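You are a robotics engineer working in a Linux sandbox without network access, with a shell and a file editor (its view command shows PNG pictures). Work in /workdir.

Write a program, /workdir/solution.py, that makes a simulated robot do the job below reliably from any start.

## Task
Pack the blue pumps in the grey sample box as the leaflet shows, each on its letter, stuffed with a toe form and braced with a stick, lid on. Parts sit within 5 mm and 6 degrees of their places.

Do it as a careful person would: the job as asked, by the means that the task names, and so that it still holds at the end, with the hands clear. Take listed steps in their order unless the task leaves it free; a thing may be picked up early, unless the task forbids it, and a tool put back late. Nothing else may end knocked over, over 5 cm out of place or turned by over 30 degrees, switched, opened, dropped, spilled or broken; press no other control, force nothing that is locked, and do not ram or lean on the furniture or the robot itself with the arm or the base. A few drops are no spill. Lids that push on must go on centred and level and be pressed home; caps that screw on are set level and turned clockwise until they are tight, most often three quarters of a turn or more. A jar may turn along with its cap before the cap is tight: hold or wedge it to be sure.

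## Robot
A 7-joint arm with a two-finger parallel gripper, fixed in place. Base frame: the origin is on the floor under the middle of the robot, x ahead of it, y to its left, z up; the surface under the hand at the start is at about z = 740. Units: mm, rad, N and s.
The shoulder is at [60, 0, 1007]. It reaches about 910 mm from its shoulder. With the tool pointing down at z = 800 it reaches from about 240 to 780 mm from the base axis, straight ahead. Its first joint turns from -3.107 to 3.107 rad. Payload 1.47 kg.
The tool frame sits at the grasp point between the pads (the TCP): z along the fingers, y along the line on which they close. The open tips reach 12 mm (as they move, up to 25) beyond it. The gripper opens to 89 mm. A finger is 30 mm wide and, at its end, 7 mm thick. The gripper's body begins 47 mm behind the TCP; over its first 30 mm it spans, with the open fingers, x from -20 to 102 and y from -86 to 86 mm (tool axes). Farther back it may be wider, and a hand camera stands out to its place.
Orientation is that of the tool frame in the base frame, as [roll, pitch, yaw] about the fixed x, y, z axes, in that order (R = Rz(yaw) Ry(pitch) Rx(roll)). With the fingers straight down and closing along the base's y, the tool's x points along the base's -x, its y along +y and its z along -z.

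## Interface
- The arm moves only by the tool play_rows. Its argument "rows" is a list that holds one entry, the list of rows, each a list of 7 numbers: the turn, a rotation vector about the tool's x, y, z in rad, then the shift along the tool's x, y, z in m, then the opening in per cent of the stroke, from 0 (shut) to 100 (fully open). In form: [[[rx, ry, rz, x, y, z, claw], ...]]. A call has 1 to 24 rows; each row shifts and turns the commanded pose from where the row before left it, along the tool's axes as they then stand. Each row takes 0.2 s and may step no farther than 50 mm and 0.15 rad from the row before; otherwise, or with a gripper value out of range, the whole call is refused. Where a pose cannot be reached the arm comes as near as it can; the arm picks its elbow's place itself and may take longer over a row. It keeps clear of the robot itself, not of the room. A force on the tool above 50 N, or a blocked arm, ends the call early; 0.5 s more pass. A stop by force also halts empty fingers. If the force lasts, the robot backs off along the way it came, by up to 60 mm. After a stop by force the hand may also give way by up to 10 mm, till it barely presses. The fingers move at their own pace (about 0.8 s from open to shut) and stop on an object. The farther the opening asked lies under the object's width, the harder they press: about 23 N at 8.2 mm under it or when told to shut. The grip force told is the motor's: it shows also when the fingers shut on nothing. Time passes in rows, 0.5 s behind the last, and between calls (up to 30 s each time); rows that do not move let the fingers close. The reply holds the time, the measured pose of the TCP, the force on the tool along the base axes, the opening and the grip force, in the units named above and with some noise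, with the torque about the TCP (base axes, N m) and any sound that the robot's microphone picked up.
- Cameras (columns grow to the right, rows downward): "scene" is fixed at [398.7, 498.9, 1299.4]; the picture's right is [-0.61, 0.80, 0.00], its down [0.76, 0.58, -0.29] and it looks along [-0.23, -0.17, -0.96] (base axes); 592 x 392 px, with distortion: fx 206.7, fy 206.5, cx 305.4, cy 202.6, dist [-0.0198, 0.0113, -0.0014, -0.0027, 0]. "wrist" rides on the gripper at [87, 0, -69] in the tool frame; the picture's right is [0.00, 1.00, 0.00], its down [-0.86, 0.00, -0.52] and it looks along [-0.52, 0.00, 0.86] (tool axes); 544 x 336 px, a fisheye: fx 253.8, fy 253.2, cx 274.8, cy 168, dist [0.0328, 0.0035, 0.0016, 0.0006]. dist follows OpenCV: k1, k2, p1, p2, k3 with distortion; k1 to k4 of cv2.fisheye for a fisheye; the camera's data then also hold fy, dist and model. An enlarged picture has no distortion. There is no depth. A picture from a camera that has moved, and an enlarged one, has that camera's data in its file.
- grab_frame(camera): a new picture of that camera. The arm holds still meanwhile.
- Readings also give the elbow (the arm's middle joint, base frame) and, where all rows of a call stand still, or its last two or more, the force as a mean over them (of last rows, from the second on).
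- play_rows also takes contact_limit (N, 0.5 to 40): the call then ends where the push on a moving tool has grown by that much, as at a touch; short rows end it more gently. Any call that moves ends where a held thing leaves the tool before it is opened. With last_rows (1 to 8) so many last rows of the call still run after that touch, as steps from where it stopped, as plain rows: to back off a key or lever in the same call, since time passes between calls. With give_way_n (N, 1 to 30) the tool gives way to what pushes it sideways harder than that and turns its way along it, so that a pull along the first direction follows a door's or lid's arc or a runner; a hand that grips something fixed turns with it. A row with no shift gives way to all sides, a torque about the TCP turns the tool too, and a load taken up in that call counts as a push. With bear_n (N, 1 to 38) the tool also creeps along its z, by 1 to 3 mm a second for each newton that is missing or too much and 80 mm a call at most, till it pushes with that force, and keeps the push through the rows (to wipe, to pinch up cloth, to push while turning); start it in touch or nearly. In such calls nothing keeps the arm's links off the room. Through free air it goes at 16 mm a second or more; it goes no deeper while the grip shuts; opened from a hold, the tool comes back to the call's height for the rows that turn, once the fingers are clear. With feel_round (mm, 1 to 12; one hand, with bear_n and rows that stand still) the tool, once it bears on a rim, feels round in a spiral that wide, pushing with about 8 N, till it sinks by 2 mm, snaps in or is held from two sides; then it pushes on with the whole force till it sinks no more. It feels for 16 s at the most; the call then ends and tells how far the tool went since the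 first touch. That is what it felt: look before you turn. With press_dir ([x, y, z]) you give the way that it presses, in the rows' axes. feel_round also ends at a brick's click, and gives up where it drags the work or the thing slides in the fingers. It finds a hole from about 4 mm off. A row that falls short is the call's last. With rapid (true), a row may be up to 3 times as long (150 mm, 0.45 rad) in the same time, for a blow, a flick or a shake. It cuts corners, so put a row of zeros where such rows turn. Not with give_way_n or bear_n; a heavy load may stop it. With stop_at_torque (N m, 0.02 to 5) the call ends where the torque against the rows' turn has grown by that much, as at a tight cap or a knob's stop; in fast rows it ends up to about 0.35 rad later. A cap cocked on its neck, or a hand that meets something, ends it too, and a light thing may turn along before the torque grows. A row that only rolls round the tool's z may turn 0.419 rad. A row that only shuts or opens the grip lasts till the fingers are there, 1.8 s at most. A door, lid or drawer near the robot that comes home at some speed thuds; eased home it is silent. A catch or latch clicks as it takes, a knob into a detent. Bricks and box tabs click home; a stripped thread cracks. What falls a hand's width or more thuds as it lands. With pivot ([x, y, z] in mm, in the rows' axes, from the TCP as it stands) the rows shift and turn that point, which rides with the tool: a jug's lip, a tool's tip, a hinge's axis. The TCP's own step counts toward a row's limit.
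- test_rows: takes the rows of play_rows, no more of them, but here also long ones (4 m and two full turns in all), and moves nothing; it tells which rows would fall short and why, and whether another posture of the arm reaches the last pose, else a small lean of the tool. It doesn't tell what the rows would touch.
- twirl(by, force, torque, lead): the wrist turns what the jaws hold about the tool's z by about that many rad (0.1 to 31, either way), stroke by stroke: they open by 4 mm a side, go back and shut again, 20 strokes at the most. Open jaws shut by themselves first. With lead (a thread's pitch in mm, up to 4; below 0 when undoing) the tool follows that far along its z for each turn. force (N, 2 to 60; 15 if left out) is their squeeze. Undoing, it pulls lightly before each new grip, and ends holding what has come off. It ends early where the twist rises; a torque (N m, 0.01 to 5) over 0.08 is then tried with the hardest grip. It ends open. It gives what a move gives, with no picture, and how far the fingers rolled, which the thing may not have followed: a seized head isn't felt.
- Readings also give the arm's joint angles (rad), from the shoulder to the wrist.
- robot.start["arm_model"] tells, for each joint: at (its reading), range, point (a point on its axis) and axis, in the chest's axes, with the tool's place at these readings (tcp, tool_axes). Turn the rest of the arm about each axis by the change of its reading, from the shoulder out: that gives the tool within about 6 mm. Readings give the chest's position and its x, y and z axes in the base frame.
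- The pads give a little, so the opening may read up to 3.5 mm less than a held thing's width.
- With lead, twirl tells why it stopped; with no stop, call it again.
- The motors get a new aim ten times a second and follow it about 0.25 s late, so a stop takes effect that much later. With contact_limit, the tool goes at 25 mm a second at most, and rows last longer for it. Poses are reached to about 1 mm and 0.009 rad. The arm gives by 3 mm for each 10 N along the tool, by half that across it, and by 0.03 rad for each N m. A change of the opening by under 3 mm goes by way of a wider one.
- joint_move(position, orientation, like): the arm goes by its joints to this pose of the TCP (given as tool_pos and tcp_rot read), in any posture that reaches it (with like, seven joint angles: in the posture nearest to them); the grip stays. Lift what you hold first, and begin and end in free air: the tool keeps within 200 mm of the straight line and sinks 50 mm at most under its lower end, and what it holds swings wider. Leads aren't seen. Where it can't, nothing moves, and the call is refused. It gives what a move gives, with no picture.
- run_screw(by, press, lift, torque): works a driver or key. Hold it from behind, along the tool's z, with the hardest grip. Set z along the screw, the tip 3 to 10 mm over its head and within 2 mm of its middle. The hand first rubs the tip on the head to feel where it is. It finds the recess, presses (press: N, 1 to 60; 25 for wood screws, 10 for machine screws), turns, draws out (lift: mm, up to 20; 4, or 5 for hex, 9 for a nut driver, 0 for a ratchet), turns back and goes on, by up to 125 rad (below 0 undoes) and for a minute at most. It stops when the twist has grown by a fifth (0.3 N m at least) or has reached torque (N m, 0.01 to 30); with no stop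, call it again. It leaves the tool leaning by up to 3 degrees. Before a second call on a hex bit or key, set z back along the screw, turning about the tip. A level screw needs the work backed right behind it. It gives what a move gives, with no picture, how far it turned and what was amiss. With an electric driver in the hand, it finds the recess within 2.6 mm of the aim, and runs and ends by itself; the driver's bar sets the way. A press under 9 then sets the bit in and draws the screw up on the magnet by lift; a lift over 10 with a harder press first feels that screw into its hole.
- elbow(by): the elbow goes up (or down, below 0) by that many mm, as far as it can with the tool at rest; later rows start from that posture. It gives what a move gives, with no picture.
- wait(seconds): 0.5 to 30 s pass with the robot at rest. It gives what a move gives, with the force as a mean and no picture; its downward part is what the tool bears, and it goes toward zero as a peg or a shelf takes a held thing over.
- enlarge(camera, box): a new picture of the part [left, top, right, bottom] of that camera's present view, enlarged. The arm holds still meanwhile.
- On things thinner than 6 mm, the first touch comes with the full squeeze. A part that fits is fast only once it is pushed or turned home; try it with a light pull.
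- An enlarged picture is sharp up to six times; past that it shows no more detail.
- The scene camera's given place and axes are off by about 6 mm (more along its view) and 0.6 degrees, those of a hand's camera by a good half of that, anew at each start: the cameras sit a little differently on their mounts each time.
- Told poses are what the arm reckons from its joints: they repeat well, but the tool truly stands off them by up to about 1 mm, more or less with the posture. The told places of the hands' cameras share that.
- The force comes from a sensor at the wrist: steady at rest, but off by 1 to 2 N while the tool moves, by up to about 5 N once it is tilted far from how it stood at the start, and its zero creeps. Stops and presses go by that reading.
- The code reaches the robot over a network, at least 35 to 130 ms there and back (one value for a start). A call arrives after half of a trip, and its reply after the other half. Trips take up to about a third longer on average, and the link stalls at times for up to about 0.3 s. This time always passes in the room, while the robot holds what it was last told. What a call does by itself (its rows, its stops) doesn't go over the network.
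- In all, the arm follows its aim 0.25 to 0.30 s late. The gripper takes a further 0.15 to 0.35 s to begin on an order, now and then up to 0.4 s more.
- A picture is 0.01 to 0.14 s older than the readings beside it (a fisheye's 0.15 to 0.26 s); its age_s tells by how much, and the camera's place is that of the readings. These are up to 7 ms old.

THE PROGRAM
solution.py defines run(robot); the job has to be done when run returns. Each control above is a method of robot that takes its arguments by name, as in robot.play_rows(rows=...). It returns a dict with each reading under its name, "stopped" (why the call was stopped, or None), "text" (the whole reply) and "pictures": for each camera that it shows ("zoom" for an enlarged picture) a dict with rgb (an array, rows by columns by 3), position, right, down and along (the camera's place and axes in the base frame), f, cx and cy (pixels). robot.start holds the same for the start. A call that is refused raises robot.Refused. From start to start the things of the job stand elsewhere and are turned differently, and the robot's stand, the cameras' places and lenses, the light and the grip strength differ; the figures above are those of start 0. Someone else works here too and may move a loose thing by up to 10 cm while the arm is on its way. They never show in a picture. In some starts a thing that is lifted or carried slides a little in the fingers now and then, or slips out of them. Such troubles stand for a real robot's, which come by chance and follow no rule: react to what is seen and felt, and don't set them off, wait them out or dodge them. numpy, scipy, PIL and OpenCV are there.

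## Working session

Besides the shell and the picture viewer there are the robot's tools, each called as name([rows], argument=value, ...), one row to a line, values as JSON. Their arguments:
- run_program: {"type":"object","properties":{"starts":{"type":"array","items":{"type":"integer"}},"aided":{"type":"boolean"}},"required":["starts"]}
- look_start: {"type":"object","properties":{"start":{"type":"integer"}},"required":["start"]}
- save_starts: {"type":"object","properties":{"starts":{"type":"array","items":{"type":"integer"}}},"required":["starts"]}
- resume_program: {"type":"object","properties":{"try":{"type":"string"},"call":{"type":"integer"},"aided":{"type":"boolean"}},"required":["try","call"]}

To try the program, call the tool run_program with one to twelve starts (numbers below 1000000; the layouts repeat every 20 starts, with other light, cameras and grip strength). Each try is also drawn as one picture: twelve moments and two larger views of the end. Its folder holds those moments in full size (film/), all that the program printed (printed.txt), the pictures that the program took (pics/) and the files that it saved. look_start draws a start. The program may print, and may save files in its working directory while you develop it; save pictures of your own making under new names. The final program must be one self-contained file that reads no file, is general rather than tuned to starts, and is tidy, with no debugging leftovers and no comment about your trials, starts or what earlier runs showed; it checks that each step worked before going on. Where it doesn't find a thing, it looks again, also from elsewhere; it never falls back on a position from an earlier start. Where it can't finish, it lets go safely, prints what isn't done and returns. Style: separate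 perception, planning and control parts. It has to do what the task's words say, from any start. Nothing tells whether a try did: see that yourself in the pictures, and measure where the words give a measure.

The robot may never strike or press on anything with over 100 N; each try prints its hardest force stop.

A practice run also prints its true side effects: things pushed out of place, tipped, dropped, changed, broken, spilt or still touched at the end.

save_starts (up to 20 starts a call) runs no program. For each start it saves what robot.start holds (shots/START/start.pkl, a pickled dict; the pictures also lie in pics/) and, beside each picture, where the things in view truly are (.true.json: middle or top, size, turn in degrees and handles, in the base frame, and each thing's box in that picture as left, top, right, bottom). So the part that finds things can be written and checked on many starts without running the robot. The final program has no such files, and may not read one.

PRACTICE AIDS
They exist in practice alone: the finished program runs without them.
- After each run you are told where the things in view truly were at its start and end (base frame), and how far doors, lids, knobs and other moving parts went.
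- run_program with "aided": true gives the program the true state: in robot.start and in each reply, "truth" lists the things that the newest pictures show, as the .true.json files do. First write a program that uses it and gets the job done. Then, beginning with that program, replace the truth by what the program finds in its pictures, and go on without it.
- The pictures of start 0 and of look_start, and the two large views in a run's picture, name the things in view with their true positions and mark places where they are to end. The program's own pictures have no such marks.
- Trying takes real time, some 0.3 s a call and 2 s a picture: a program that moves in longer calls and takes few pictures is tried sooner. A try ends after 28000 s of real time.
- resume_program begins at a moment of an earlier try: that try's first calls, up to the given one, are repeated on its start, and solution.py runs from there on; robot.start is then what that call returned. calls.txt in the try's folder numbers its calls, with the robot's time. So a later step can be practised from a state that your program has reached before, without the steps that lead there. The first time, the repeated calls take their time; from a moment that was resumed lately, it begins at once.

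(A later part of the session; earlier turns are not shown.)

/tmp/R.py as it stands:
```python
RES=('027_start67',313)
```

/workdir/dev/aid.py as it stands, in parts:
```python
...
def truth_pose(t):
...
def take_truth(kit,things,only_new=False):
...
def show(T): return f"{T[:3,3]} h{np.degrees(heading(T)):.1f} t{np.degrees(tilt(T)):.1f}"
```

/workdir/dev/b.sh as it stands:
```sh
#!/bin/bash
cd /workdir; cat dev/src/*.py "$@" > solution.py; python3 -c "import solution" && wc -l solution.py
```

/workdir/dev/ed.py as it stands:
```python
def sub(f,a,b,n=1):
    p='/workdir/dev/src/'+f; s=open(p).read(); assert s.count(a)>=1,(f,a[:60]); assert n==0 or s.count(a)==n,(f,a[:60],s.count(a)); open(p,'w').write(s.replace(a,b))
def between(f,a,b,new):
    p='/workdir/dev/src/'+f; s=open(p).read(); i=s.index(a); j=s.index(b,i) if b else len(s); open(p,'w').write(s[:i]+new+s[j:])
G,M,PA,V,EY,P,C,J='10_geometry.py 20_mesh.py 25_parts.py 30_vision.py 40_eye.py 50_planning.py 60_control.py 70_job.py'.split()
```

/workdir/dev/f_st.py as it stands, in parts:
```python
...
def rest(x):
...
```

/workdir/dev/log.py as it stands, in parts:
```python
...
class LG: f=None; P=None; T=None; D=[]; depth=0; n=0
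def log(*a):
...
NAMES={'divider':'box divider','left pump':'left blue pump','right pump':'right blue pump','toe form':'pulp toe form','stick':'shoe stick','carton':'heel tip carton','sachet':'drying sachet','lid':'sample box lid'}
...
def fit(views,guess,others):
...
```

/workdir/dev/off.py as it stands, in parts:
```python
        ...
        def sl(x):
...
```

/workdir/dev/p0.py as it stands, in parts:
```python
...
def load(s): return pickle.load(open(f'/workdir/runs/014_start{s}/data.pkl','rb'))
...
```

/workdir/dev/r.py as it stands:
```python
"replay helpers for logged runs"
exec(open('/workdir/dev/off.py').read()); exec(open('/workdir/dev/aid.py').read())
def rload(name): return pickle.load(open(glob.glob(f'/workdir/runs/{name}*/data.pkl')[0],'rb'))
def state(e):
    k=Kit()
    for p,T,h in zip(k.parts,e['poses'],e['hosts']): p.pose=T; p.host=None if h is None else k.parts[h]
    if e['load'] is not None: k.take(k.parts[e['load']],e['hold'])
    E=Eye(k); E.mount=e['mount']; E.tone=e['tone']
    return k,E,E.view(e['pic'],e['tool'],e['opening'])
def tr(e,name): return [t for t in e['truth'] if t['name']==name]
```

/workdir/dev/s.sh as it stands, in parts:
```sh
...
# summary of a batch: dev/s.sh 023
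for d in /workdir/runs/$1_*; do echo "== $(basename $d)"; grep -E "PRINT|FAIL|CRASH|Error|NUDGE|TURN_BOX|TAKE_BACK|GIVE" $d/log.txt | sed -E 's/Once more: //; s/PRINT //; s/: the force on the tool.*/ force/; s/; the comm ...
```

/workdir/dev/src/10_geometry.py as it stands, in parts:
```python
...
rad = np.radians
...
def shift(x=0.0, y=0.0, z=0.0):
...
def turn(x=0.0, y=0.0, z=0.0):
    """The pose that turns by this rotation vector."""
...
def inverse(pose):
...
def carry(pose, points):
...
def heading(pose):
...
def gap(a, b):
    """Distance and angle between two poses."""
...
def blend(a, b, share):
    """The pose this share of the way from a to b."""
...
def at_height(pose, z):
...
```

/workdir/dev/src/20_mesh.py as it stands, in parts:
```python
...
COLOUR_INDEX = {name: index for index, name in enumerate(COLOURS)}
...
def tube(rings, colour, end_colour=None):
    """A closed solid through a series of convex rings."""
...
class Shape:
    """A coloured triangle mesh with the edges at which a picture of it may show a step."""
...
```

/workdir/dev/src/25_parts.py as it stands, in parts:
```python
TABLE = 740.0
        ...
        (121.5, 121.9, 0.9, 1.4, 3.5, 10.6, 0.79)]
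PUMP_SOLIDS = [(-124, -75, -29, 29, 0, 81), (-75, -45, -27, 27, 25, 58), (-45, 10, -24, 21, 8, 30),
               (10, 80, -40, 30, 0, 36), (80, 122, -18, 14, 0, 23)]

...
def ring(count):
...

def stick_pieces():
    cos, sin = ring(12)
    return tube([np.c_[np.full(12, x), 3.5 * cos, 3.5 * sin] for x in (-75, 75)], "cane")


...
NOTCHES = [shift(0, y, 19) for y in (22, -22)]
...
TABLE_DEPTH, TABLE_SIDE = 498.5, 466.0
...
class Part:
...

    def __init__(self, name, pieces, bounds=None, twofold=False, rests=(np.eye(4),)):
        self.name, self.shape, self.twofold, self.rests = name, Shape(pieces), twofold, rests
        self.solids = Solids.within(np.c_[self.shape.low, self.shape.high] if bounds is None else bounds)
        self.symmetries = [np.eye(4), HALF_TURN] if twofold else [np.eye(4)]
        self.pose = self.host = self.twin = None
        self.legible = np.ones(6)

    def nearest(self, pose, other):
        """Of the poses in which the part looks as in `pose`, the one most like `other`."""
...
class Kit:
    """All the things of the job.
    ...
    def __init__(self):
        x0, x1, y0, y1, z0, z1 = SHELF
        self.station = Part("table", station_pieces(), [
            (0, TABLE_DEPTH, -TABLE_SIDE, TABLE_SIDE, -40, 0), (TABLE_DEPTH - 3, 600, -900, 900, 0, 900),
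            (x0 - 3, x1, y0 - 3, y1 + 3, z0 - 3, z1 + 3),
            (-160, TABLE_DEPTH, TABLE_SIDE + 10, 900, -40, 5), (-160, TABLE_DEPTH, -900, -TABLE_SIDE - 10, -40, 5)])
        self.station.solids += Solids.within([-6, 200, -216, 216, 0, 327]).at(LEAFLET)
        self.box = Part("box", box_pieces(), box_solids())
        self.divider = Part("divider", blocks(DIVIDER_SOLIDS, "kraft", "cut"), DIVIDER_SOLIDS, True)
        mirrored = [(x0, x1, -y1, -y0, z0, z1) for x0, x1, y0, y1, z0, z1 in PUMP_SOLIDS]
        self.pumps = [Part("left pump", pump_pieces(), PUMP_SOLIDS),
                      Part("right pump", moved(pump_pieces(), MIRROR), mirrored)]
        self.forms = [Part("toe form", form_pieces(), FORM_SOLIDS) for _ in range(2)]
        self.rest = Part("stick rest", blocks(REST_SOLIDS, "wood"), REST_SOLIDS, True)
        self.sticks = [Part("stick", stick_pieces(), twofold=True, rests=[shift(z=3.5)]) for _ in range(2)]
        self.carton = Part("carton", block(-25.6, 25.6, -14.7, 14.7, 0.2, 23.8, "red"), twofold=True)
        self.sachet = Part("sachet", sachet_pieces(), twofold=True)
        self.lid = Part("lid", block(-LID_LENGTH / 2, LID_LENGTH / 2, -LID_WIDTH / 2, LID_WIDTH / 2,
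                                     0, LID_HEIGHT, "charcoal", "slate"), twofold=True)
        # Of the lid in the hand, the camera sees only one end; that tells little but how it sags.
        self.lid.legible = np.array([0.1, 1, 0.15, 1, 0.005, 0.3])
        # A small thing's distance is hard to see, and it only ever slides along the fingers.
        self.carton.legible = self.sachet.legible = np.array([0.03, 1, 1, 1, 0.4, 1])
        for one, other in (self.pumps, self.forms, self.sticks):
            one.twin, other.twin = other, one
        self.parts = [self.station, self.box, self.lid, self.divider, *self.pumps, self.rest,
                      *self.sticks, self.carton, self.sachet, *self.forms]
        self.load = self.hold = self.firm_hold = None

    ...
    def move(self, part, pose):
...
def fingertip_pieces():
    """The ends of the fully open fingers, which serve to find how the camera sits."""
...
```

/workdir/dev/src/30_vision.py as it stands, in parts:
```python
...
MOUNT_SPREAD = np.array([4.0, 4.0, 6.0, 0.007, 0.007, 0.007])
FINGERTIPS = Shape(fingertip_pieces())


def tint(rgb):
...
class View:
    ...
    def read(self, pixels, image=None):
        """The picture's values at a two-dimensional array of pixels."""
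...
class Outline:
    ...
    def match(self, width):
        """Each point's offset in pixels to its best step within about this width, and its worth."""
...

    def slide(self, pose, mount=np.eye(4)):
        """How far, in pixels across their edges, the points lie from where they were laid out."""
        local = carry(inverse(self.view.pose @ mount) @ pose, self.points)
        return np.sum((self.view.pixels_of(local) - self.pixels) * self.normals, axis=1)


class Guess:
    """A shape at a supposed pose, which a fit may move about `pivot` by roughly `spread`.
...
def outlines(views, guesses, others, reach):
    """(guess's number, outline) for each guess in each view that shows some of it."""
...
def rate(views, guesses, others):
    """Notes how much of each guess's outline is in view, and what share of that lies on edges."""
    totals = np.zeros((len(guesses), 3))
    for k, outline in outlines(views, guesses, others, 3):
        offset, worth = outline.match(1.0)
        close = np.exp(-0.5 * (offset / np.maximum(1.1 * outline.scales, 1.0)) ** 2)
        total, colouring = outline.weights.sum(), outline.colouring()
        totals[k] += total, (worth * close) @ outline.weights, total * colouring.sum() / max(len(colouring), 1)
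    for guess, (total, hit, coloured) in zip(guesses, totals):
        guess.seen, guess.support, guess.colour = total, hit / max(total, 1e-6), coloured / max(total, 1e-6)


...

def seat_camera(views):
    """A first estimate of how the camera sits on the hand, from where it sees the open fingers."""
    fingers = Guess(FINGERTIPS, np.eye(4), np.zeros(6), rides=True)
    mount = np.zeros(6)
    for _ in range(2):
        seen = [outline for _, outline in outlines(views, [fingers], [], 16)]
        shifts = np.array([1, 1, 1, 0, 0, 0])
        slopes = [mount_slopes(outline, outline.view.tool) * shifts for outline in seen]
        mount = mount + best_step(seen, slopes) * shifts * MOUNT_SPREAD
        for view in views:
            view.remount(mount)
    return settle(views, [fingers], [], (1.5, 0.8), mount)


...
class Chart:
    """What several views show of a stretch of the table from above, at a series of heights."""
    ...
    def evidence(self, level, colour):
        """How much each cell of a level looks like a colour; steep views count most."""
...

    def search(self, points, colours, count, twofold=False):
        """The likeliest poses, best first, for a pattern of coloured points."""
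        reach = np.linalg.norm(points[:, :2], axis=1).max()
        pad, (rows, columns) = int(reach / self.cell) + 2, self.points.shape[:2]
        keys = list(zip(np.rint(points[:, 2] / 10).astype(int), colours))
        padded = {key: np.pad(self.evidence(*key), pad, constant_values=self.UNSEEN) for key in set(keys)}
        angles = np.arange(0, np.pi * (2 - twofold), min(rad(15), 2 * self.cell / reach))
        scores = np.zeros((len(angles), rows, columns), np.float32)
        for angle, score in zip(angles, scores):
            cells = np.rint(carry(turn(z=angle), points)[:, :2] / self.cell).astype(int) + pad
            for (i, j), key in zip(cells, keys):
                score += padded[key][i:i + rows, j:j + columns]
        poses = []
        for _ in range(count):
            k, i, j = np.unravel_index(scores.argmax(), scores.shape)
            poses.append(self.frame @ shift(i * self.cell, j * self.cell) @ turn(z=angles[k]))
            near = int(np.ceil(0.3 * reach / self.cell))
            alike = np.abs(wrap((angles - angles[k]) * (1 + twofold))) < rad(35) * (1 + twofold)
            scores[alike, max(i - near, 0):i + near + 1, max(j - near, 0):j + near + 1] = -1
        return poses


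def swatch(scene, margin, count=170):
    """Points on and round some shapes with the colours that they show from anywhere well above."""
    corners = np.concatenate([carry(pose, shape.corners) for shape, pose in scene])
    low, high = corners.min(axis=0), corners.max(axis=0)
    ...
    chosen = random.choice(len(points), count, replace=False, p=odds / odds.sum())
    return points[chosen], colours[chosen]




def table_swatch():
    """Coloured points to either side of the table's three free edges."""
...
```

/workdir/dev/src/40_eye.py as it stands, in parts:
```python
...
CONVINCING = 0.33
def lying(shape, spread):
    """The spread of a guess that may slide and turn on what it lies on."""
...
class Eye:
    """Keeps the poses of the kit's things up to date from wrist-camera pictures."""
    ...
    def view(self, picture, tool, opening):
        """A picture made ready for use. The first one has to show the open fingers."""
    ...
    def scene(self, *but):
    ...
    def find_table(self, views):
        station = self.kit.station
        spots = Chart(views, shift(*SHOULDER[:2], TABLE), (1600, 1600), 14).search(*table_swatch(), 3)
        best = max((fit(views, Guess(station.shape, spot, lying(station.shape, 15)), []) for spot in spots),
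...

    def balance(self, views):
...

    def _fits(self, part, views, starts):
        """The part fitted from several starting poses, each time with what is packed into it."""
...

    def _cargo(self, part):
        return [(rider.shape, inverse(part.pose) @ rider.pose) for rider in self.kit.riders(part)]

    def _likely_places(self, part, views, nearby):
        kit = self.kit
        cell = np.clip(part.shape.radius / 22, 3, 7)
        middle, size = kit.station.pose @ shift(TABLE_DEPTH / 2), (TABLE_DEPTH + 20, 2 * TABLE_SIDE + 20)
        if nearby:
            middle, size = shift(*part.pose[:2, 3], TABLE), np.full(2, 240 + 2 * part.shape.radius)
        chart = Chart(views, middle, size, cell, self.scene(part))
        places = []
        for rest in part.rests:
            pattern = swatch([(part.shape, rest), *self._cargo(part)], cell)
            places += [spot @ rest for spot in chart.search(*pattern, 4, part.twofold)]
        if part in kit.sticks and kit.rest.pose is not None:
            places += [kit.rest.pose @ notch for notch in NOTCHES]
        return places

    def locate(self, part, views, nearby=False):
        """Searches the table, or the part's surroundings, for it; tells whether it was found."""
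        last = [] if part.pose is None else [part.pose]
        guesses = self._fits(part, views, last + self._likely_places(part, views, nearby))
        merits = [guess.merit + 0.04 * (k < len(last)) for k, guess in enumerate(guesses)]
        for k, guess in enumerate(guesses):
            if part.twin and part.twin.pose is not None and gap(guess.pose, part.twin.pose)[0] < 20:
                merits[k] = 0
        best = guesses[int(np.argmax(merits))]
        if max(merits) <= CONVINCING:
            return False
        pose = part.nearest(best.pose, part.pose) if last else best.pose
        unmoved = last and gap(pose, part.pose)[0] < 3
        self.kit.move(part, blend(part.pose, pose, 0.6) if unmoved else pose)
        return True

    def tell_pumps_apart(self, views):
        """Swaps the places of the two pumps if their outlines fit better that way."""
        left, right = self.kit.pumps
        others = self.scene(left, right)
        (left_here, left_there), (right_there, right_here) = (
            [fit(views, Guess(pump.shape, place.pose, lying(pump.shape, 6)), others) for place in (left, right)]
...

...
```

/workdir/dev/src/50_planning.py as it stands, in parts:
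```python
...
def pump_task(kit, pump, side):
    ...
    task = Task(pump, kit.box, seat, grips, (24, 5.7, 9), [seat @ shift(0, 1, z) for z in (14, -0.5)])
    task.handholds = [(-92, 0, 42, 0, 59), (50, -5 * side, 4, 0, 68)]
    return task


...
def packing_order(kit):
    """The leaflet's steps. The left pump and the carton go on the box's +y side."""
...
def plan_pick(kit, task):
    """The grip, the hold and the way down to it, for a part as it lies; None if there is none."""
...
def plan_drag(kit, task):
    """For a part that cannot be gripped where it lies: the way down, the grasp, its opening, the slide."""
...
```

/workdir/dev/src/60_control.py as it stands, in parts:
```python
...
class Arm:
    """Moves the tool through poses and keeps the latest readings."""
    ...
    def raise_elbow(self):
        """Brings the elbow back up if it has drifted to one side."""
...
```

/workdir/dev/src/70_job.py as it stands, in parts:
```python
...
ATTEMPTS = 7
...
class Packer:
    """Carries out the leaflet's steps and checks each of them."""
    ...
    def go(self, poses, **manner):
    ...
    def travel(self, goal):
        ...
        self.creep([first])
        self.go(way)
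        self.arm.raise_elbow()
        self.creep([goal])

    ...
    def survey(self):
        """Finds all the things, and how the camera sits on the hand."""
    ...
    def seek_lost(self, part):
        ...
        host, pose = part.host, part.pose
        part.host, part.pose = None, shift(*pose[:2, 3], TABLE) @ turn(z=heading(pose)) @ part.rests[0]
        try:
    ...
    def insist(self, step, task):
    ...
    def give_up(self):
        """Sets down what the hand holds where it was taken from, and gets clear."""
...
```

View /workdir/dev/v/a.png

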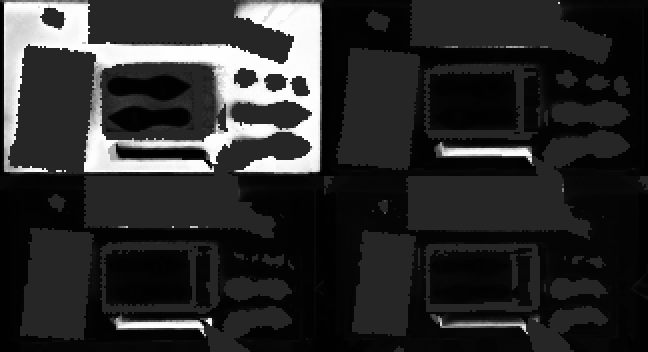

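```bash
cd /workdir; python3 - <<'E'
exec(open('dev/ed.py').read())
sub(V,'''    def search(self, points, colours, count, twofold=False):
        """The likeliest poses, best first, for a pattern of coloured points."""''','''    def search(self, points, colours, count, twofold=False, table_worth=0.5):
        """The likeliest poses, best first, for a pattern of coloured points; those on the table count less."""''')
sub(V,'''        padded = {key: np.pad(self.evidence(*key), pad, constant_values=self.UNSEEN) for key in set(keys)}
''','''        padded = {key: np.pad(self.evidence(*key), pad, constant_values=self.UNSEEN)
                  * (table_worth if key[1] == COLOUR_INDEX["table"] else 1) for key in set(keys)}
''')
sub(V,'''    return points[chosen], colours[chosen]




''','''    return points[chosen], colours[chosen]


''')
sub(EY,".search(*table_swatch(), 3)",".search(*table_swatch(), 3, table_worth=1)")
between(EY,"    def _likely_places","    def tell_pumps_apart",'''    def _likely_places(self, part, views, nearby):
        """Poses that are worth a fit, the likeliest first."""
        kit = self.kit
        cell = np.clip(part.shape.radius / 22, 3, 7)
        middle, size = kit.station.pose @ shift(TABLE_DEPTH / 2), (TABLE_DEPTH + 20, 2 * TABLE_SIDE + 20)
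        if nearby:
            middle, size = shift(*part.pose[:2, 3], TABLE), np.full(2, 240 + 2 * part.shape.radius)
        chart = Chart(views, middle, size, cell, self.scene(part))
        spots = chart.search(*swatch([(part.shape, part.rest), *self._cargo(part)], cell), 12, part.twofold)
        notches = [kit.rest.pose @ notch for notch in NOTCHES] if part in kit.sticks and kit.rest.pose is not None else []
        return notches + [spot @ part.rest for spot in spots]

    def _rated(self, part, views, starts):
        """(merit, pose) of fits from these poses, but for those that end on the part's twin."""
        twin = part.twin and part.twin.pose
        return [(guess.merit + 0.04 * (guess.start is part.pose), guess.pose) for guess in self._fits(part, views, starts)
                if twin is None or gap(guess.pose, twin)[0] > 20]

    def locate(self, part, views, nearby=False):
        """Searches the table, or the part's surroundings, for it; tells whether it was found."""
        starts = [part.pose] * (part.pose is not None) + self._likely_places(part, views, nearby)
        found = [(0, None), *self._rated(part, views, starts[:-8])]
        if max(merit for merit, _ in found) < CONVINCING + 0.1:
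            found += self._rated(part, views, starts[-8:])
        merit, pose = max(found, key=lambda option: option[0])
        if merit <= CONVINCING:
            return False
        if part in self.kit.sticks and pose[2, 3] < TABLE + 8:
            pose = between_ends(views, pose, self.scene(part))
        if part.pose is not None:
            pose = part.nearest(pose, part.pose)
            pose = blend(part.pose, pose, 0.6) if gap(pose, part.pose)[0] < 3 else pose
        self.kit.move(part, pose)
        return True

''')
sub(V,'''def seat_camera(views):''','''def between_ends(views, pose, others):
    """A stick's pose, shifted along it to where the edges of its sides begin and end."""
    shifts, gains = np.arange(-90, 91.0), 0.0
    for _, outline in outlines(views, [Guess(LONG_STICK, pose, np.zeros(6))], others, 3):
        past_end = np.abs(outline.points[:, 0] - shifts[:, None]) - STICK_LENGTH / 2
        gains = gains + (past_end < 0) @ ((outline.hits() - 0.25) / outline.scales)
    gains = gains - 0.001 * np.abs(shifts)
    return pose @ shift(shifts[np.argmax(gains)])


def seat_camera(views):''')
sub(V,'''        offset, worth = outline.match(1.0)
        close = np.exp(-0.5 * (offset / np.maximum(1.1 * outline.scales, 1.0)) ** 2)
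        total, colouring = outline.weights.sum(), outline.colouring()
        totals[k] += total, (worth * close) @ outline.weights, total''','''        total, colouring = outline.weights.sum(), outline.colouring()
        totals[k] += total, outline.hits() @ outline.weights, total''')
sub(V,'''    def slide(''','''    def hits(self):
        """From 0 to 1, how well each point lies on an edge."""
        offset, worth = self.match(1.0)
        return worth * np.exp(-0.5 * (offset / np.maximum(1.1 * self.scales, 1.0)) ** 2)

    def slide(''')
sub(V,"FINGERTIPS = Shape(fingertip_pieces())\n","FINGERTIPS = Shape(fingertip_pieces())\nLONG_STICK = Shape(stick_pieces(STICK_LENGTH + 180))\n")
sub(PA,'''def stick_pieces():
    cos, sin = ring(12)
    return tube([np.c_[np.full(12, x), 3.5 * cos, 3.5 * sin] for x in (-75, 75)], "cane")''','''STICK_LENGTH = 150.0


def stick_pieces(length=STICK_LENGTH):
    cos, sin = ring(12)
    return tube([np.c_[np.full(12, x), 3.5 * cos, 3.5 * sin] for x in (-length / 2, length / 2)], "cane")''')
sub(PA,"twofold=False, rests=(np.eye(4),)):\n        self.name, self.shape, self.twofold, self.rests = name, Shape(pieces), twofold, rests","twofold=False, rest=np.eye(4)):\n        self.name, self.shape, self.twofold, self.rest = name, Shape(pieces), twofold, rest")
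sub(PA,"rests=[shift(z=3.5)]","rest=shift(z=3.5)")
sub(J,"part.rests[0]","part.rest")
E
grep -n -A32 "def match" dev/src/30_vision.py | cut -d- -f2-
cat > /tmp/a.py <<'E'
exec(open('/workdir/dev/r.py').read())
D=rload('031_start78')
for n in(33,34,35,36,37,38):
    e=D[n]; k,E,v=state(e); p=min(k.sticks,key=lambda s:abs(s.pose[2,3]-743)); T=min((truth_pose(t) for t in tr(e,'shoe stick')),key=lambda T:T[2,3])
    if n==33: p.pose=at_height(T@shift(40,30)@turn(z=.4),743.5)
    a=(inverse(T)@p.pose)[:3,3]; r=E.locate(p,[v],True); print(n,a,r,(inverse(T)@p.pose)[:3,3])
E
python3 /tmp/a.py
```

```text
197:    def match(self, width):
        """Each point's offset in pixels to its best step within about this width, and its worth."""
        if not len(self.points):
            return np.zeros(0), np.zeros(0)
        low, mid, high = self.response[:, :-2], self.response[:, 1:-1], self.response[:, 2:]
        spread = np.maximum(width * self.scales, 1.2)[:, None]
        worth = self.strength[:, 1:-1] * ((mid >= low) & (mid > high))
        best = np.argmax(worth * np.exp(-0.5 * (self.offsets[1:-1] / spread) ** 2), axis=1)
        low, mid, high, worth = (v[np.arange(len(best)), best] for v in (low, mid, high, worth))
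        fine = np.clip(0.5 * (low - high) / np.minimum(low - 2 * mid + high, -1e-6), -0.5, 0.5)
        return self.offsets[1:-1][best] + fine, worth * (worth > 0.2)

    def colouring(self):
        """How well the shape's visible faces have their colours, pixel by pixel."""
        low, high = self.pixels.min(axis=0), self.pixels.max(axis=0)
        pixels = np.random.default_rng(0).uniform(low, high, (400, 2))
        pixels = pixels[self.view.shows(pixels)]
        _, colours, owners = cast(self.view.origin, self.view.rays(pixels), self.scene)
        return likeness(self.view.read(pixels[None], self.view.tints)[0], colours)[owners == 0]

    def hits(self):
        """From 0 to 1, how well each point lies on an edge."""
        offset, worth = self.match(1.0)
        return worth * np.exp(-0.5 * (offset / np.maximum(1.1 * self.scales, 1.0)) ** 2)

    def slide(self, pose, mount=np.eye(4)):
        """How far, in pixels across their edges, the points lie from where they were laid out."""
        local = carry(inverse(self.view.pose @ mount) @ pose, self.points)
        return np.sum((self.view.pixels_of(local) - self.pixels) * self.normals, axis=1)


class Guess:
    """A shape at a supposed pose, which a fit may move about `pivot` by roughly `spread`.
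33 [40.  30.  -0.5] True [ 4.6 -1.  -0.5]
34 [28.3 -1.2 -0.5] True [-2.2 -0.2 -0.5]
35 [27.4 -0.7 -0.5] True [-0.5 -0.1 -0.5]
36 [26.7 -4.5  0.5] True [ 6.4 -0.7  0.5]
37 [28.4 -0.8  0.5] True [1.5 0.3 0.5]
38 [29.1 -0.2  0.5] True [ 2.  -0.   0.5]
```

```bash
cd /workdir; sed -i 's/twofold=False, rest=np.eye(4))/twofold=False, resting=np.eye(4))/; s/self.twofold, self.rest = name, Shape(pieces), twofold, rest/self.twofold, self.resting = name, Shape(pieces), twofold, resting/; s/rest=shift(z=3.5)/resting=shift(z=3.5)/' dev/src/25_parts.py; sed -i 's/part\.rest\b/part.resting/g' dev/src/40_eye.py dev/src/70_job.py
cat > dev/t_survey.py <<'E'
"re-run the survey's locating on recorded pictures: t_survey.py k n"
exec(open('/workdir/dev/r.py').read()); import time
F=sorted(f for f in glob.glob('/workdir/runs/0[2-9]*/data.pkl') if f>'/workdir/runs/026')[int(sys.argv[1])::int(sys.argv[2])]; bad=0;n=0;t0=time.time()
for f in F:
    D=pickle.load(open(f,'rb'))
    if len(D)<6 or D[0]['n']>3 or not D[0]['truth']: continue
    k=Kit(); E=Eye(k); T=Kit(); V=[E.view(e['pic'],e['tool'],e['opening']) for e in D[:4]]; n+=1
    for e in D[:4]: take_truth(T,e['truth'])
    E.find_table(V[:1]); o=[]
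    for p in k.parts[1:]:
        E.locate(p,V)
        if p is k.lid: E.balance(V)
    if all(p.pose is not None for p in k.pumps): E.tell_pumps_apart(V)
    for p in k.parts[1:]:
        c=[q for q in T.parts if q.name==p.name and q.pose is not None]
        if p.pose is None: o.append(p.name+' missing')
        elif c:
            d,a=min(gap(p.nearest(p.pose,q.pose),q.pose) for q in c)
            if d>7 or a>.1: o.append(f'{p.name} {d:.0f} {np.degrees(a):.0f}')
    if o: bad+=1; print(f[14:25],o)
print(bad,'bad of',n,f'{time.time()-t0:.0f}s')
E
export OMP_NUM_THREADS=1 OPENBLAS_NUM_THREADS=1
(python3 dev/t_survey.py 0 2 > /tmp/o1 2>&1 & python3 dev/t_survey.py 1 2 > /tmp/o2 2>&1; wait); cat /tmp/o1 /tmp/o2
grep -h -B3 -A4 "left the tool; the comman F" runs/031_start79/log.txt | grep -v PRINT | cut -c1-130; for s in 026_start41 026_start49 023_start46; do grep -h -B2 "left the tool; the comman F" runs/$s/log.txt | cut -c1-120|head -3; done
```

```text
026_start49 ['sachet 2 6']
027_start64 ['divider 25 0']
2 bad of 15 148s
Traceback (most recent call last):
  File "/workdir/dev/t_survey.py", line 11, in <module>
    E.locate(p,V)
    ~~~~~~~~^^^^^
  File "/workdir/dev/src/40_eye.py", line 82, in locate
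    starts = [part.pose] * (part.pose is not None) + self._likely_places(part, views, nearby)
                                                     ~~~~~~~~~~~~~~~~~~~^^^^^^^^^^^^^^^^^^^^^
  File "/workdir/dev/src/40_eye.py", line 66, in _likely_places
    middle, size = kit.station.pose @ shift(TABLE_DEPTH / 2), (TABLE_DEPTH + 20, 2 * TABLE_SIDE + 20)
                   ~~~~~~~~~~~~~~~~~^~~~~~~~~~~~~~~~~~~~~~~~
ValueError: matmul: Input operand 0 does not have enough dimensions (has 0, gufunc core with signature (n?,k),(k,m?)->(n?,m?) requires 1)
[56|23]   #7 still divider OK m0.66 n293 c0.68 (0.4,-0.0,0.0,-0.2|t0/0) fit(0.6,-0.1,0.0,-0.2|t0/0)
[60|25]   shut 2.3
[64|27]   SLIDE divider [ 1.1  3.5 53.2] at [ 59. -31.  35.] tilt 0
[64|27]   STOP row 8: the held thing left the tool; the comman F [-0.4 -0.1 -0.2] w 0.0
[72|32]   #8 locat divider OK m0.45 n235 c0.73 (0.2,0.5,0.0,0.2|t0/0) 
[72|32] FETCH divider
[78|36]   #9 locat divider OK m0.66 n212 c0.75 (0.3,0.2,0.0,0.2|t0/0) 
--
[404|185]   #45 still lid OK m0.85 n138 c0.94 (0.1,0.5,0.0,0.5|t0/0) fit(-0.1,0.4,0.0,0.6|t0/0)
[408|187]   STOP row 8: the force on the tool changed by as much F [ 0.4 -0.7  0.5] w 3.9
[414|188]   MOVED sample box lid [-52.   1.   0.] tilt 0
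[415|189]   STOP row 3: the held thing left the tool; the comman F [ 0.6 -0.6  0.1] w 3.9
[422|193]   #46 locat lid OK m0.76 n176 c0.94 (0.6,0.1,0.0,-0.4|t0/0) 
[422|193] FETCH carton
[422|193] DRAG carton
[434|197]   #47 locat carton OK m0.85 n93 c0.85 (-0.7,0.1,0.0,-0.5|t0/0) 
--
[684|312]   MOVED sample box lid [  0.   6. -15.] tilt 0
[694|317]   #71 find_ lid OK m0.92 n205 c0.93 (0.6,0.2,-0.6,-0.4|t0/0) 
[705|321]   STOP row 15: the force on the tool changed by as muc F [ 0.4 -0.3  0.3] w 3.1
[708|323]   STOP row 4: the held thing left the tool; the comman F [-0.2 -0.6  0.2] w 3.9
[710|324] END cpu 58
[136|68] DELIVER right pump
[139|69]   SLIDE right pump [ -4.6  76.7 111.9] at [ 105. -301.   41.] tilt 0
[139|69]   STOP row 8: the held thing left the tool; the comman F [0.1 0.1 0.4] w 0.0
[92|49]   shut 6.1
[96|51]   SLIDE left pump [-1.7  0.4 46.2] at [ 175. -308.   41.] tilt 0
[96|51]   STOP row 7: the held thing left the tool; the comman F [-0.3 -0.1  0.2] w 0.0
[93|46]   shut 6.0
[100|48] DELIVER left pump
[102|49]   STOP row 7: the held thing left the tool; the comman F [-0.6  3.6 -0.2] w 0.0
```

```bash
cd /workdir; sed -i "s/    E.find_table(V\[:1\]); o=\[\]/    o=[]\n    if not E.find_table(V[:1]): print(f[14:25],'no table',[e['n'] for e in D[:5]]); continue/" dev/t_survey.py; export OMP_NUM_THREADS=1 OPENBLAS_NUM_THREADS=1
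python3 dev/t_survey.py 1 2 > /tmp/o2 2>&1 &
cat > /tmp/a.py <<'E'
exec(open('/workdir/dev/r.py').read())
D=rload('027_start64'); k=Kit(); E=Eye(k); V=[E.view(e['pic'],e['tool'],e['opening']) for e in D[:4]]; T=truth_pose(tr(D[2],'box divider')[0]); p=k.divider
E.find_table(V[:1]); E.locate(k.box,V); E.locate(k.lid,V); E.balance(V)
S=E._likely_places(p,V,False)
for s,g in zip(S,E._fits(p,V,S[:5])): print((inverse(T)@s)[:2,3],np.degrees(heading(inverse(T)@s)).round(),(inverse(T)@g.pose)[:2,3],round(g.merit,2))
print(E._fits(p,V,[T])[0].merit)
E
python3 /tmp/a.py; grep SURVEY runs/027_start64/log.txt | cut -c1-100; wait; cat /tmp/o2
```

```text
[31.8 -3. ] 176.0 [25.2  0.1] 0.44
[-30.4  -3. ] -176.0 [-25.8   0.4] 0.4
[355.6 327. ] -157.0 [358.3 332.4] 0.09
[100.3   9.5] -176.0 [103.3   0.3] 0.36
[249.7 277.2] -161.0 [247.2 286.4] 0.09
0.6125000142126185
[40|20] SURVEY box(-1.5,-0.0,0.0,0.3 lid(-0.4,-0.4,0.0,-0.4 divider(0.5,-0.3,0.0,-0.1 left pu(-1.1,0
027_start71 no table [2, 4, 8, 11, 14]
030_start71 no table [2, 4, 8, 11, 14]
0 bad of 15 98s
```

```bash
cd /workdir; python3 - <<'E'
exec(open('dev/ed.py').read())
sub(V,"min(rad(15), 2 * self.cell / reach)","min(rad(15), 1.3 * self.cell / reach)")
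sub(EY,'''        found = [(0, None), *self._rated(part, views, starts[:-8])]
        if max(merit for merit, _ in found) < CONVINCING + 0.1:
            found += self._rated(part, views, starts[-8:])
        merit, pose = max(found, key=lambda option: option[0])
''','''        merit, pose = self._best_fit(part, views, starts[:-8], (0, starts[0]))
        if merit < CONVINCING + 0.17:
            lengthwise = [pose @ shift(share * part.shape.radius) for share in (-0.2, 0.2)]
            merit, pose = self._best_fit(part, views, starts[-8:] + lengthwise, (merit, pose))
''')
between(EY,"    def _fits(","    def _cargo(","")
between(EY,"    def _rated(","    def locate(",'''    def _best_fit(self, part, views, starts, best):
        """The best (merit, pose), of the one given and of fits from these poses with what is packed into the part."""
        others, cargo, twin = self.scene(part), self._cargo(part), part.twin and part.twin.pose
        for start in starts:
            guess = fit(views, Guess(part.shape, start, lying(part.shape, 6)),
                        others + [(shape, start @ pose) for shape, pose in cargo])
            merit = guess.merit + 0.04 * (start is part.pose)
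            if merit > best[0] and (twin is None or gap(guess.pose, twin)[0] > 20):
                best = merit, guess.pose
        return best

''')
E
cat > dev/drop.py <<'E'
# ---- dev: induced slip-outs
class DR: rng=np.random.default_rng(int(_t.time())); left=None; done=set(); failed=set()
_play0=Arm._play
def _play(s,rows,**o):
    k=LG.P.kit
    if k.load is None: DR.left=None
    elif k.load not in DR.done and k.load.name in DROPS:
        if DR.left is None: DR.left=DR.rng.uniform(35,230)
        rows=np.array(rows,float); d=np.cumsum(np.linalg.norm(rows[:,3:6],axis=1))*1000
        if d[-1]>DR.left:
            n=int(np.argmax(d>DR.left)); DR.done.add(k.load); rows=rows[:n+1]; rows[-1,6]=min(100,(s.opening+14)/.889); o.pop('contact_limit',0)
            if np.linalg.norm(rows[-1,3:6])<.01: rows=np.vstack([rows[-23:],rows[-1]])
            _play0(s,rows,**o); h=(s.pose@k.hold)[2,3]-TABLE; _play0(s,[[0]*6+[0]]*4); s.stopped='induced slip'
            T=s.robot.grab_frame(camera='scene').get('truth',[]); LG.n+=1; c=(s.pose@k.hold)[:2,3]
            t=min((t for t in T if t['name']==NAMES[k.load.name]),key=lambda t:np.linalg.norm(c-t['centre'][:2]),default=None)
            log('PRINT DROPPED',k.load.name,f'from {h:.0f}',t and (carry(inverse(k.station.pose),t['centre']).round(),t.get('tilt'))); return
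        DR.left-=d[-1]
    _play0(s,rows,**o)
Arm._play=_play
def pack(s):
    s.survey(); *F,closing=packing_order(s.kit)
    for t in F+[closing]:
        if any(g in DR.failed for g in t.guides): DR.failed.add(t.part); continue
        try:
            if t.part is s.kit.carton: s.insist(s.stage_lid,closing)
            s.insist(s.put_in,t)
        except Trouble as e:
            log('PRINT LOST',e); DR.failed.add(t.part)
            with contextlib.suppress(Trouble): s.give_up()
Packer.pack=pack; ATTEMPTS=4
E
echo "DROPS=set(NAMES)" > /tmp/D.py; dev/b.sh dev/log.py /tmp/D.py dev/drop.py
```

```text
2177 solution.py
```

run_program(starts=[76,78,79,75], aided=true)

```text
start 76: the program ran to its end; ended at 923 s after 456 calls; force stops 0; side effects: none; picture: runs/032_start76/film.png
truly, at the start (base frame, mm): sample box middle [505.0, 15.0, 787.0], turned -90.0 degrees; sample box lid middle [486.0, 314.0, 756.0], turned -6.0 degrees; box divider middle [361.0, 6.0, 775.0], turned -89.0 degrees; left blue pump middle [468.0, -314.0, 781.0], turned -180.0 degrees; pulp toe form middle [575.0, -245.0, 755.0], turned -170.0 degrees; shoe stick middle [666.0, -283.0, 759.0], turned 161.0 degrees; right blue pump middle [379.0, -314.0, 781.0], turned -180.0 degrees; pulp toe form middle [562.0, -329.0, 755.0], turned -180.0 degrees; shoe stick middle [706.0, -297.0, 759.0], turned 161.0 degrees; drying sachet middle [550.0, -403.0, 748.0], turned -69.0 degrees; heel tip carton middle [744.0, 319.0, 752.0], turned 160.0 degrees; leaflet middle [722.0, 0.0, 963.0], turned -90.0 degrees
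truly, at the end (base frame, mm): sample box middle [501.0, -16.0, 787.0], turned -89.0 degrees; sample box lid middle [501.0, -14.0, 820.0], turned -89.0 degrees; left blue pump middle [445.0, -299.0, 781.0], turned -174.0 degrees; pulp toe form middle [580.0, -243.0, 755.0], turned -171.0 degrees; shoe stick middle [669.0, -285.0, 759.0], turned 161.0 degrees; leaflet middle [722.0, 0.0, 963.0], turned -90.0 degrees; stick rest middle [689.0, -292.0, 750.0], turned -110.0 degrees
truly, parts that move: pink shoebox right inner wall turns from 90 (shut) to 0 (open) degrees: 0 at the start, 0 to 0 on the way, 0 at the end; pink shoebox right wall top turns from 90 (shut) to 0 (open) degrees: 0 at the start, 0 to 0 on the way, 0 at the end; pink shoebox right outer wall turns from 90 (shut) to 0 (open) degrees: -0 at the start, -0 to -0 on the way, -0 at the end; pink shoebox right back ear turns from 90 (shut) to 0 (open) degrees: 0 at the start, 0 to 0 on the way, 0 at the end

start 78: the program ran to its end; ended at 947 s after 456 calls; force stops 0; side effects: bp right on the floor; picture: runs/032_start78/film.png
truly, at the start (base frame, mm): sample box middle [363.0, 376.0, 787.0], turned -43.0 degrees; sample box lid middle [117.0, 581.0, 756.0], turned 48.0 degrees; box divider middle [235.0, 272.0, 775.0], turned -39.0 degrees; left blue pump middle [553.0, 109.0, 781.0], turned -135.0 degrees; pulp toe form middle [547.0, 248.0, 755.0], turned -132.0 degrees; shoe stick middle [681.0, 215.0, 759.0], turned -127.0 degrees; right blue pump middle [468.0, 38.0, 781.0], turned -137.0 degrees; pulp toe form middle [601.0, 188.0, 755.0], turned -134.0 degrees; shoe stick middle [706.0, 249.0, 759.0], turned -127.0 degrees; drying sachet middle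 [691.0, 94.0, 748.0], turned -61.0 degrees; heel tip carton middle [329.0, 699.0, 752.0], turned -109.0 degrees; leaflet middle [510.0, 510.0, 963.0], turned -45.0 degrees
truly, at the end (base frame, mm): 
truly, parts that move: pink shoebox right inner wall turns from 90 (shut) to 0 (open) degrees: 0 at the start, 0 to 0 on the way, 0 at the end

start 79: the program ran to its end; ended at 689 s after 360 calls; force stops 1, the hardest at 50 N; side effects: none; picture: runs/032_start79/film.png
truly, at the start (base frame, mm): sample box middle [523.0, -2.0, 787.0], turned -94.0 degrees; sample box lid middle [495.0, 344.0, 756.0], turned -2.0 degrees; box divider middle [355.0, -36.0, 775.0], turned -90.0 degrees; left blue pump middle [473.0, -320.0, 781.0], turned 178.0 degrees; pulp toe form middle [561.0, -253.0, 755.0], turned 178.0 degrees; shoe stick middle [625.0, -357.0, 759.0], turned 179.0 degrees; right blue pump middle [360.0, -305.0, 781.0], turned -179.0 degrees; pulp toe form middle [558.0, -357.0, 755.0], turned -176.0 degrees; shoe stick middle [667.0, -358.0, 759.0], turned 179.0 degrees; drying sachet middle [556.0, -425.0, 748.0], turned -90.0 degrees; heel tip carton middle [710.0, 298.0, 752.0], turned -154.0 degrees; flannel middle [456.0, -593.0, 757.0], its own corners [[350.0, -578.0, 742.0], [440.0, -631.0, 742.0], [558.0, -621.0, 741.0], [480.0, -529.0, 741.0]], 23% lying open
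truly, at the end (base frame, mm): sample box middle [532.0, 236.0, 787.0], turned -92.0 degrees; sample box lid middle [485.0, 494.0, 756.0], turned 0.0 degrees; box divider middle [529.0, 262.0, 777.0], turned 85.0 degrees; left blue pump middle [545.0, 108.0, 849.0], turned 178.0 degrees; pulp toe form middle [576.0, -140.0, 755.0], turned 178.0 degrees; shoe stick middle [625.0, -357.0, 759.0], turned 179.0 degrees; right blue pump middle [431.0, -221.0, 781.0], turned -149.0 degrees; pulp toe form middle [558.0, -357.0, 755.0], turned -176.0 degrees; shoe stick middle [667.0, -358.0, 759.0], turned 179.0 degrees; drying sachet middle [541.0, -300.0, 748.0], turned -34.0 degrees; heel tip carton middle [710.0, 298.0, 752.0], turned -154.0 degrees; leaflet middle [722.0, 0.0, 963.0], turned -90.0 degrees

start 75: the program ran to its end; ended at 898 s after 478 calls; force stops 0; side effects: none; picture: runs/032_start75/film.png
truly, at the start (base frame, mm): sample box middle [364.0, 357.0, 787.0], turned -44.0 degrees; sample box lid middle [146.0, 537.0, 756.0], turned 44.0 degrees; box divider middle [257.0, 251.0, 775.0], turned -48.0 degrees; left blue pump middle [550.0, 111.0, 781.0], turned -135.0 degrees; pulp toe form middle [560.0, 251.0, 755.0], turned -147.0 degrees; shoe stick middle [665.0, 263.0, 759.0], turned -142.0 degrees; right blue pump middle [473.0, 41.0, 781.0], turned -132.0 degrees; pulp toe form middle [638.0, 147.0, 755.0], turned -131.0 degrees; shoe stick middle [698.0, 289.0, 759.0], turned -142.0 degrees; drying sachet middle [713.0, 116.0, 748.0], turned -27.0 degrees; heel tip carton middle [297.0, 696.0, 752.0], turned -123.0 degrees
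truly, at the end (base frame, mm): sample box middle [363.0, 362.0, 787.0], turned -45.0 degrees; sample box lid middle [62.0, 531.0, 756.0], turned 39.0 degrees; box divider middle [218.0, 227.0, 755.0], turned -50.0 degrees; left blue pump middle [486.0, 85.0, 778.0], turned -107.0 degrees; shoe stick middle [665.0, 263.0, 759.0], turned -142.0 degrees; right blue pump middle [311.0, 343.0, 783.0], turned 45.0 degrees; pulp toe form middle [639.0, 145.0, 755.0], turned -131.0 degrees; shoe stick middle [698.0, 289.0, 759.0], turned -142.0 degrees; drying sachet middle [427.0, 238.0, 800.0], turned 135.0 degrees; heel tip carton middle [486.0, 297.0, 804.0], turned 135.0 degrees; label feeder middle [-185.0, 735.0, 777.0], turned -45.0 degrees
truly, parts that move: pink shoebox right inner wall turns from 90 (shut) to 0 (open) degrees: 0 at the start, 0 to 0 on the way, 0 at the end; pink shoebox right wall top turns from 90 (shut) to 0 (open) degrees: 0 at the start, 0 to 0 on the way, 0 at the end
```

```bash
cd /workdir; for d in runs/032_*; do echo "== $d"; grep -E "PRINT|CRASH" $d/log.txt | grep -v "induced slip" | sed -E 's/Once more: //; s/PRINT //; s/: the force on the tool.*/ force/; s/; the comm.*//; s/  +/ /g; s/array//; s/^\[[0-9]+\|/[/' | cut -c1-75 | awk '{k=$0; sub(/^[^ ]* /,"",k); if(k!=p) print; p=k}' | head -24; done
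```

```text
== runs/032_start75
[29] DROPPED divider from 112 (([16., 7., 15.]), 90)
[57] the divider is not to be seen.
[91] the divider is not where it was.
[91] LOST the divider is not packed
[103] DROPPED left pump from 112 (([ 105., -283., 38.]), 70)
[128] the left pump is not to be seen.
[132] the left pump is not where it was.
[136] LOST the left pump is not packed
[141] the left pump is not where it was.
[153] DROPPED right pump from 50 (([ 51., -292., 41.]), 0)
[191] DROPPED toe form from 113 (([ 254., -210., 12.]), 128)
[218] the toe form is not to be seen.
[277] LOST the toe form is not packed
[320] DROPPED carton from 162 (([357., 339., 12.]), 180)
[358] DROPPED sachet from 112 (([ 263., -254., 8.]), 180)
[390] the left pump is not where it was.
[415] the lid is not under the hand.
[421] the lid is not where it was.
[458] DROPPED lid from 58 (([120., 351., 44.]), 10)
[467] the lid does not go in.
[467] LOST the lid is not packed
== runs/032_start76
[29] DROPPED divider from 108 (([62., 9., 35.]), 0)
[66] DROPPED left pump from 113 (([ 145., -290., 41.]), 0)
[70] the left pump cannot be gripped where it lies.
[70] LOST the left pump is not packed
[82] DROPPED right pump from 50 (([ 78., -304., 41.]), 0)
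[120] DROPPED toe form from 113 (([ 247., -270., 19.]), 8)
[130] the toe form is not under the hand.
[180] DROPPED stick from 118 (([ 313., -324., 4.]), 6)
[266] DROPPED carton from 111 (([343., 316., 12.]), 0)
[303] DROPPED sachet from 58 (([ 251., -403., 8.]), 0)
[349] DROPPED lid from 52 (([146., 323., 42.]), 9)
[357] the box is not where it was.
[426] the lid does not go down.
== runs/032_start78
[32] DROPPED divider from 62 (([60., 27., 35.]), 0)
[72] DROPPED left pump from 113 (([ 230., -206., 90.]), 13)
[100] the left pump is not to be seen.
[106] the left pump is not under the hand.
[110] LOST the left pump is not packed
[122] DROPPED right pump from 113 (([-308., -348., -702.]), 70)
[126] the right pump cannot be gripped where it lies.
[126] LOST the right pump is not packed
[169] DROPPED carton from 166 None
[216] the box is not where it was.
[224] LOST the carton is not packed
[238] the toe form is not where it was.
[242] the right pump is not where it was.
[254] DROPPED sachet from 111 None
[278] the sachet is not under the hand.
[278] LOST the sachet is not packed
[302] DROPPED lid from 191 None
[333] the box is not where it was.
[399] the lid does not go down.
[456] LOST the lid is not packed
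== runs/032_start79
[29] DROPPED divider from 61 (([ 55., -31., 35.]), 0)
[68] DROPPED left pump from 112 (([ 230., -214., 82.]), 20)
[93] the left pump is not to be seen.
[148] LOST the left pump is not packed
[160] DROPPED right pump from 112 (([ 130., -207., 41.]), 0)
[180] the box is not to be seen.
[192] LOST the right pump is not packed
[200] stopped in row 11 force
[227] the lid is not to be seen.
[281] LOST the lid is not packed
[294] DROPPED sachet from 113 (([ 242., -297., 8.]), 0)
[324] the right pump is not where it was.
[332] the sachet is not felt.
[341] LOST the sachet is not packed
[352] the lid is not where it was.
[360] the box is not where it was.
[360] the box stands out of reach for the lid.
[360] LOST the lid is not packed
```

```bash
cd /workdir; python3 - <<'E'
exec(open('dev/ed.py').read())
sub(J,"        self.go(way)\n        self.arm.raise_elbow()","        self.go(way, step=22 if self.kit.load else 48)\n        self.arm.raise_elbow()")
sub(PA,"""PUMP_SOLIDS = [(-124, -75, -29, 29, 0, 81), (-75, -45, -27, 27, 25, 58), (-45, 10, -24, 21, 8, 30),
               (10, 80, -40, 30, 0, 36), (80, 122, -18, 14, 0, 23)]""","""PUMP_SOLIDS = [(-121, -45, -26, 26, 0, 41), (-124, -104, -26, 26, 41, 82), (-104, -55, 23.5, 29.5, 41, 72),
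               (-104, -55, -29.5, -23.5, 41, 72), (-45, 10, -24, 21, 8, 30), (10, 80, -40, 30, 0, 36),
               (80, 122, -18, 14, 0, 23)]""")
sub(P,"task.handholds = [(-92, 0, 42, 0, 59), (50, -5 * side, 4, 0, 68)]","task.handholds = [(-72, 26.5, 45, 0, 6), (-72, -26.5, 45, 0, 6), (-92, 0, 42, 0, 59), (50, -5 * side, 4, 0, 68)]")
E
grep -n "step / 100" dev/src/60_control.py
cat > /tmp/a.py <<'E'
exec(open('/workdir/dev/r.py').read())
for r,i,j in(('032_start76',None,1),):
    D=rload(r); e=[e for e in D if e['n']>30 and e['load'] is None and e['hosts'][3] is not None and e['hosts'][5] is None][-1]
    k,E,v=state(e); t=packing_order(k)[j]; print(show(inverse(k.station.pose)@t.part.pose),plan_pick(k,t) is None)
    try: w,tool,op,sl=plan_drag(k,t); print(show(inverse(t.part.pose)@tool),op,sl[:2,3])
    except Trouble as x: print(x)
E
python3 /tmp/a.py; export OMP_NUM_THREADS=1 OPENBLAS_NUM_THREADS=1; (python3 dev/t_mc.py pump 150 2 | tail -4 & python3 dev/t_plan.py | cut -c1-150 | head -6; wait)
```

```text
27:            count = int(np.ceil(max(distance / step, angle / min(0.145, step / 100)) - 0.02))
[ 151.  -289.3    0. ] h-84.1 t0.0 True
[-72.   26.5  69.7] h0.0 t180.0 24.0 [32. -0.]
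pump {'ok ': 101, 'ok D': 8} 67s worst 3s
20 0 0 0 3 0 3 5 D[-54.  14.]L21w47:7 1 S0:6 13.1s
21 0 0 0 9 0 3 4 D[-64. 111.]L20w47:1 1 S-4:1 13.6s
22 0 0 0 D[-31.   8.]L20w36:3 0 3 4 D[-80.  46.]L61w69:3 1 S0:0 15.2s
23 0 0 0 11 0 3 4 D[-52.  90.]L33w47:4 1 S0:0 12.9s
24 0 0 0 3 0 3 3 D[-92.   0.]L45w69:1 1 S-4:3 12.8s
25 0 0 0 3 0 3 4 D[-43.  11.]L47w69:3 1 S-4:1 11.8s
```

```bash
cd /workdir; cat dev/res.py; echo "RES=('031_start78',138)" > /tmp/R.py; dev/b.sh dev/log.py dev/res.py /tmp/R.py; sed -n '136,142p' runs/031_start78/calls.txt | cut -c1-150
```

```text
# resume support: RES=(run name, call)
def _survey(s):
    import glob
    D=pickle.load(open(glob.glob(f'/workdir/runs/{RES[0]}*/data.pkl')[0],'rb')); e=[e for e in D if e['n']<=RES[1]][-1]; k=s.kit; LG.D[:]=D[:7]; LG.n=RES[1]
    for p,T,h in zip(k.parts,e['poses'],e['hosts']): p.pose=T; p.host=None if h is None else k.parts[h]
    if e['load'] is not None: k.take(k.parts[e['load']],e['hold'])
    s.eye.mount=e['mount']; s.eye.tone=e['tone']; s.arm.claw=0. if k.load else 100*s.arm.opening/88.9
    if len(RES)>2: RES[2](s)
Packer.survey=_survey
_co=Packer.put_in; SEEN=set()
def _pi(s,t):
    first=t.part not in SEEN; SEEN.add(t.part)
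    if not(first and t.part.host and t.part is not s.kit.lid): _co(s,t)
Packer.put_in=_pi
_run2=run
def run(robot):
    robot.start=dict(robot.wait(seconds=.5)); robot.start['arm_model']=pickle.load(open('/workdir/shots/19/start.pkl','rb'))['arm_model']; _run2(robot)
2165 solution.py
136 287.2 s play_rows
137 291.9 s play_rows
138 294.1 s play_rows
139 295.7 s play_rows
140 299.0 s play_rows
141 300.1 s play_rows
142 300.1 s grab_frame
```

resume_program(try="031_start78", call=139, aided=true)

```text
start 78: the program ran to its end; ended at 742 s after 207 calls; force stops 0; side effects: none; picture: runs/033_start78/film.png
truly, at the start (base frame, mm): sample box middle [363.0, 376.0, 787.0], turned -43.0 degrees; sample box lid middle [117.0, 581.0, 756.0], turned 48.0 degrees; box divider middle [235.0, 272.0, 775.0], turned -39.0 degrees; left blue pump middle [553.0, 109.0, 781.0], turned -135.0 degrees; pulp toe form middle [547.0, 248.0, 755.0], turned -132.0 degrees; shoe stick middle [681.0, 215.0, 759.0], turned -127.0 degrees; right blue pump middle [468.0, 38.0, 781.0], turned -137.0 degrees; pulp toe form middle [601.0, 188.0, 755.0], turned -134.0 degrees; shoe stick middle [706.0, 249.0, 759.0], turned -127.0 degrees; drying sachet middle [691.0, 94.0, 748.0], turned -61.0 degrees; heel tip carton middle [329.0, 699.0, 752.0], turned -109.0 degrees; leaflet middle [510.0, 510.0, 963.0], turned -45.0 degrees
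truly, at the end (base frame, mm): sample box middle [362.0, 378.0, 787.0], turned -43.0 degrees; sample box lid middle [361.0, 379.0, 820.0], turned -43.0 degrees; leaflet middle [510.0, 510.0, 963.0], turned -45.0 degrees; stick rest middle [693.0, 231.0, 750.0], turned -37.0 degrees
truly, parts that move: pink shoebox right inner wall turns from 90 (shut) to 0 (open) degrees: 0 at the start, 0 to 0 on the way, 0 at the end; pink shoebox right wall top turns from 90 (shut) to 0 (open) degrees: 0 at the start, 0 to 0 on the way, 0 at the end; pink shoebox right outer wall turns from 90 (shut) to 0 (open) degrees: -0 at the start, -0 to -0 on the way, -0 at the end
```

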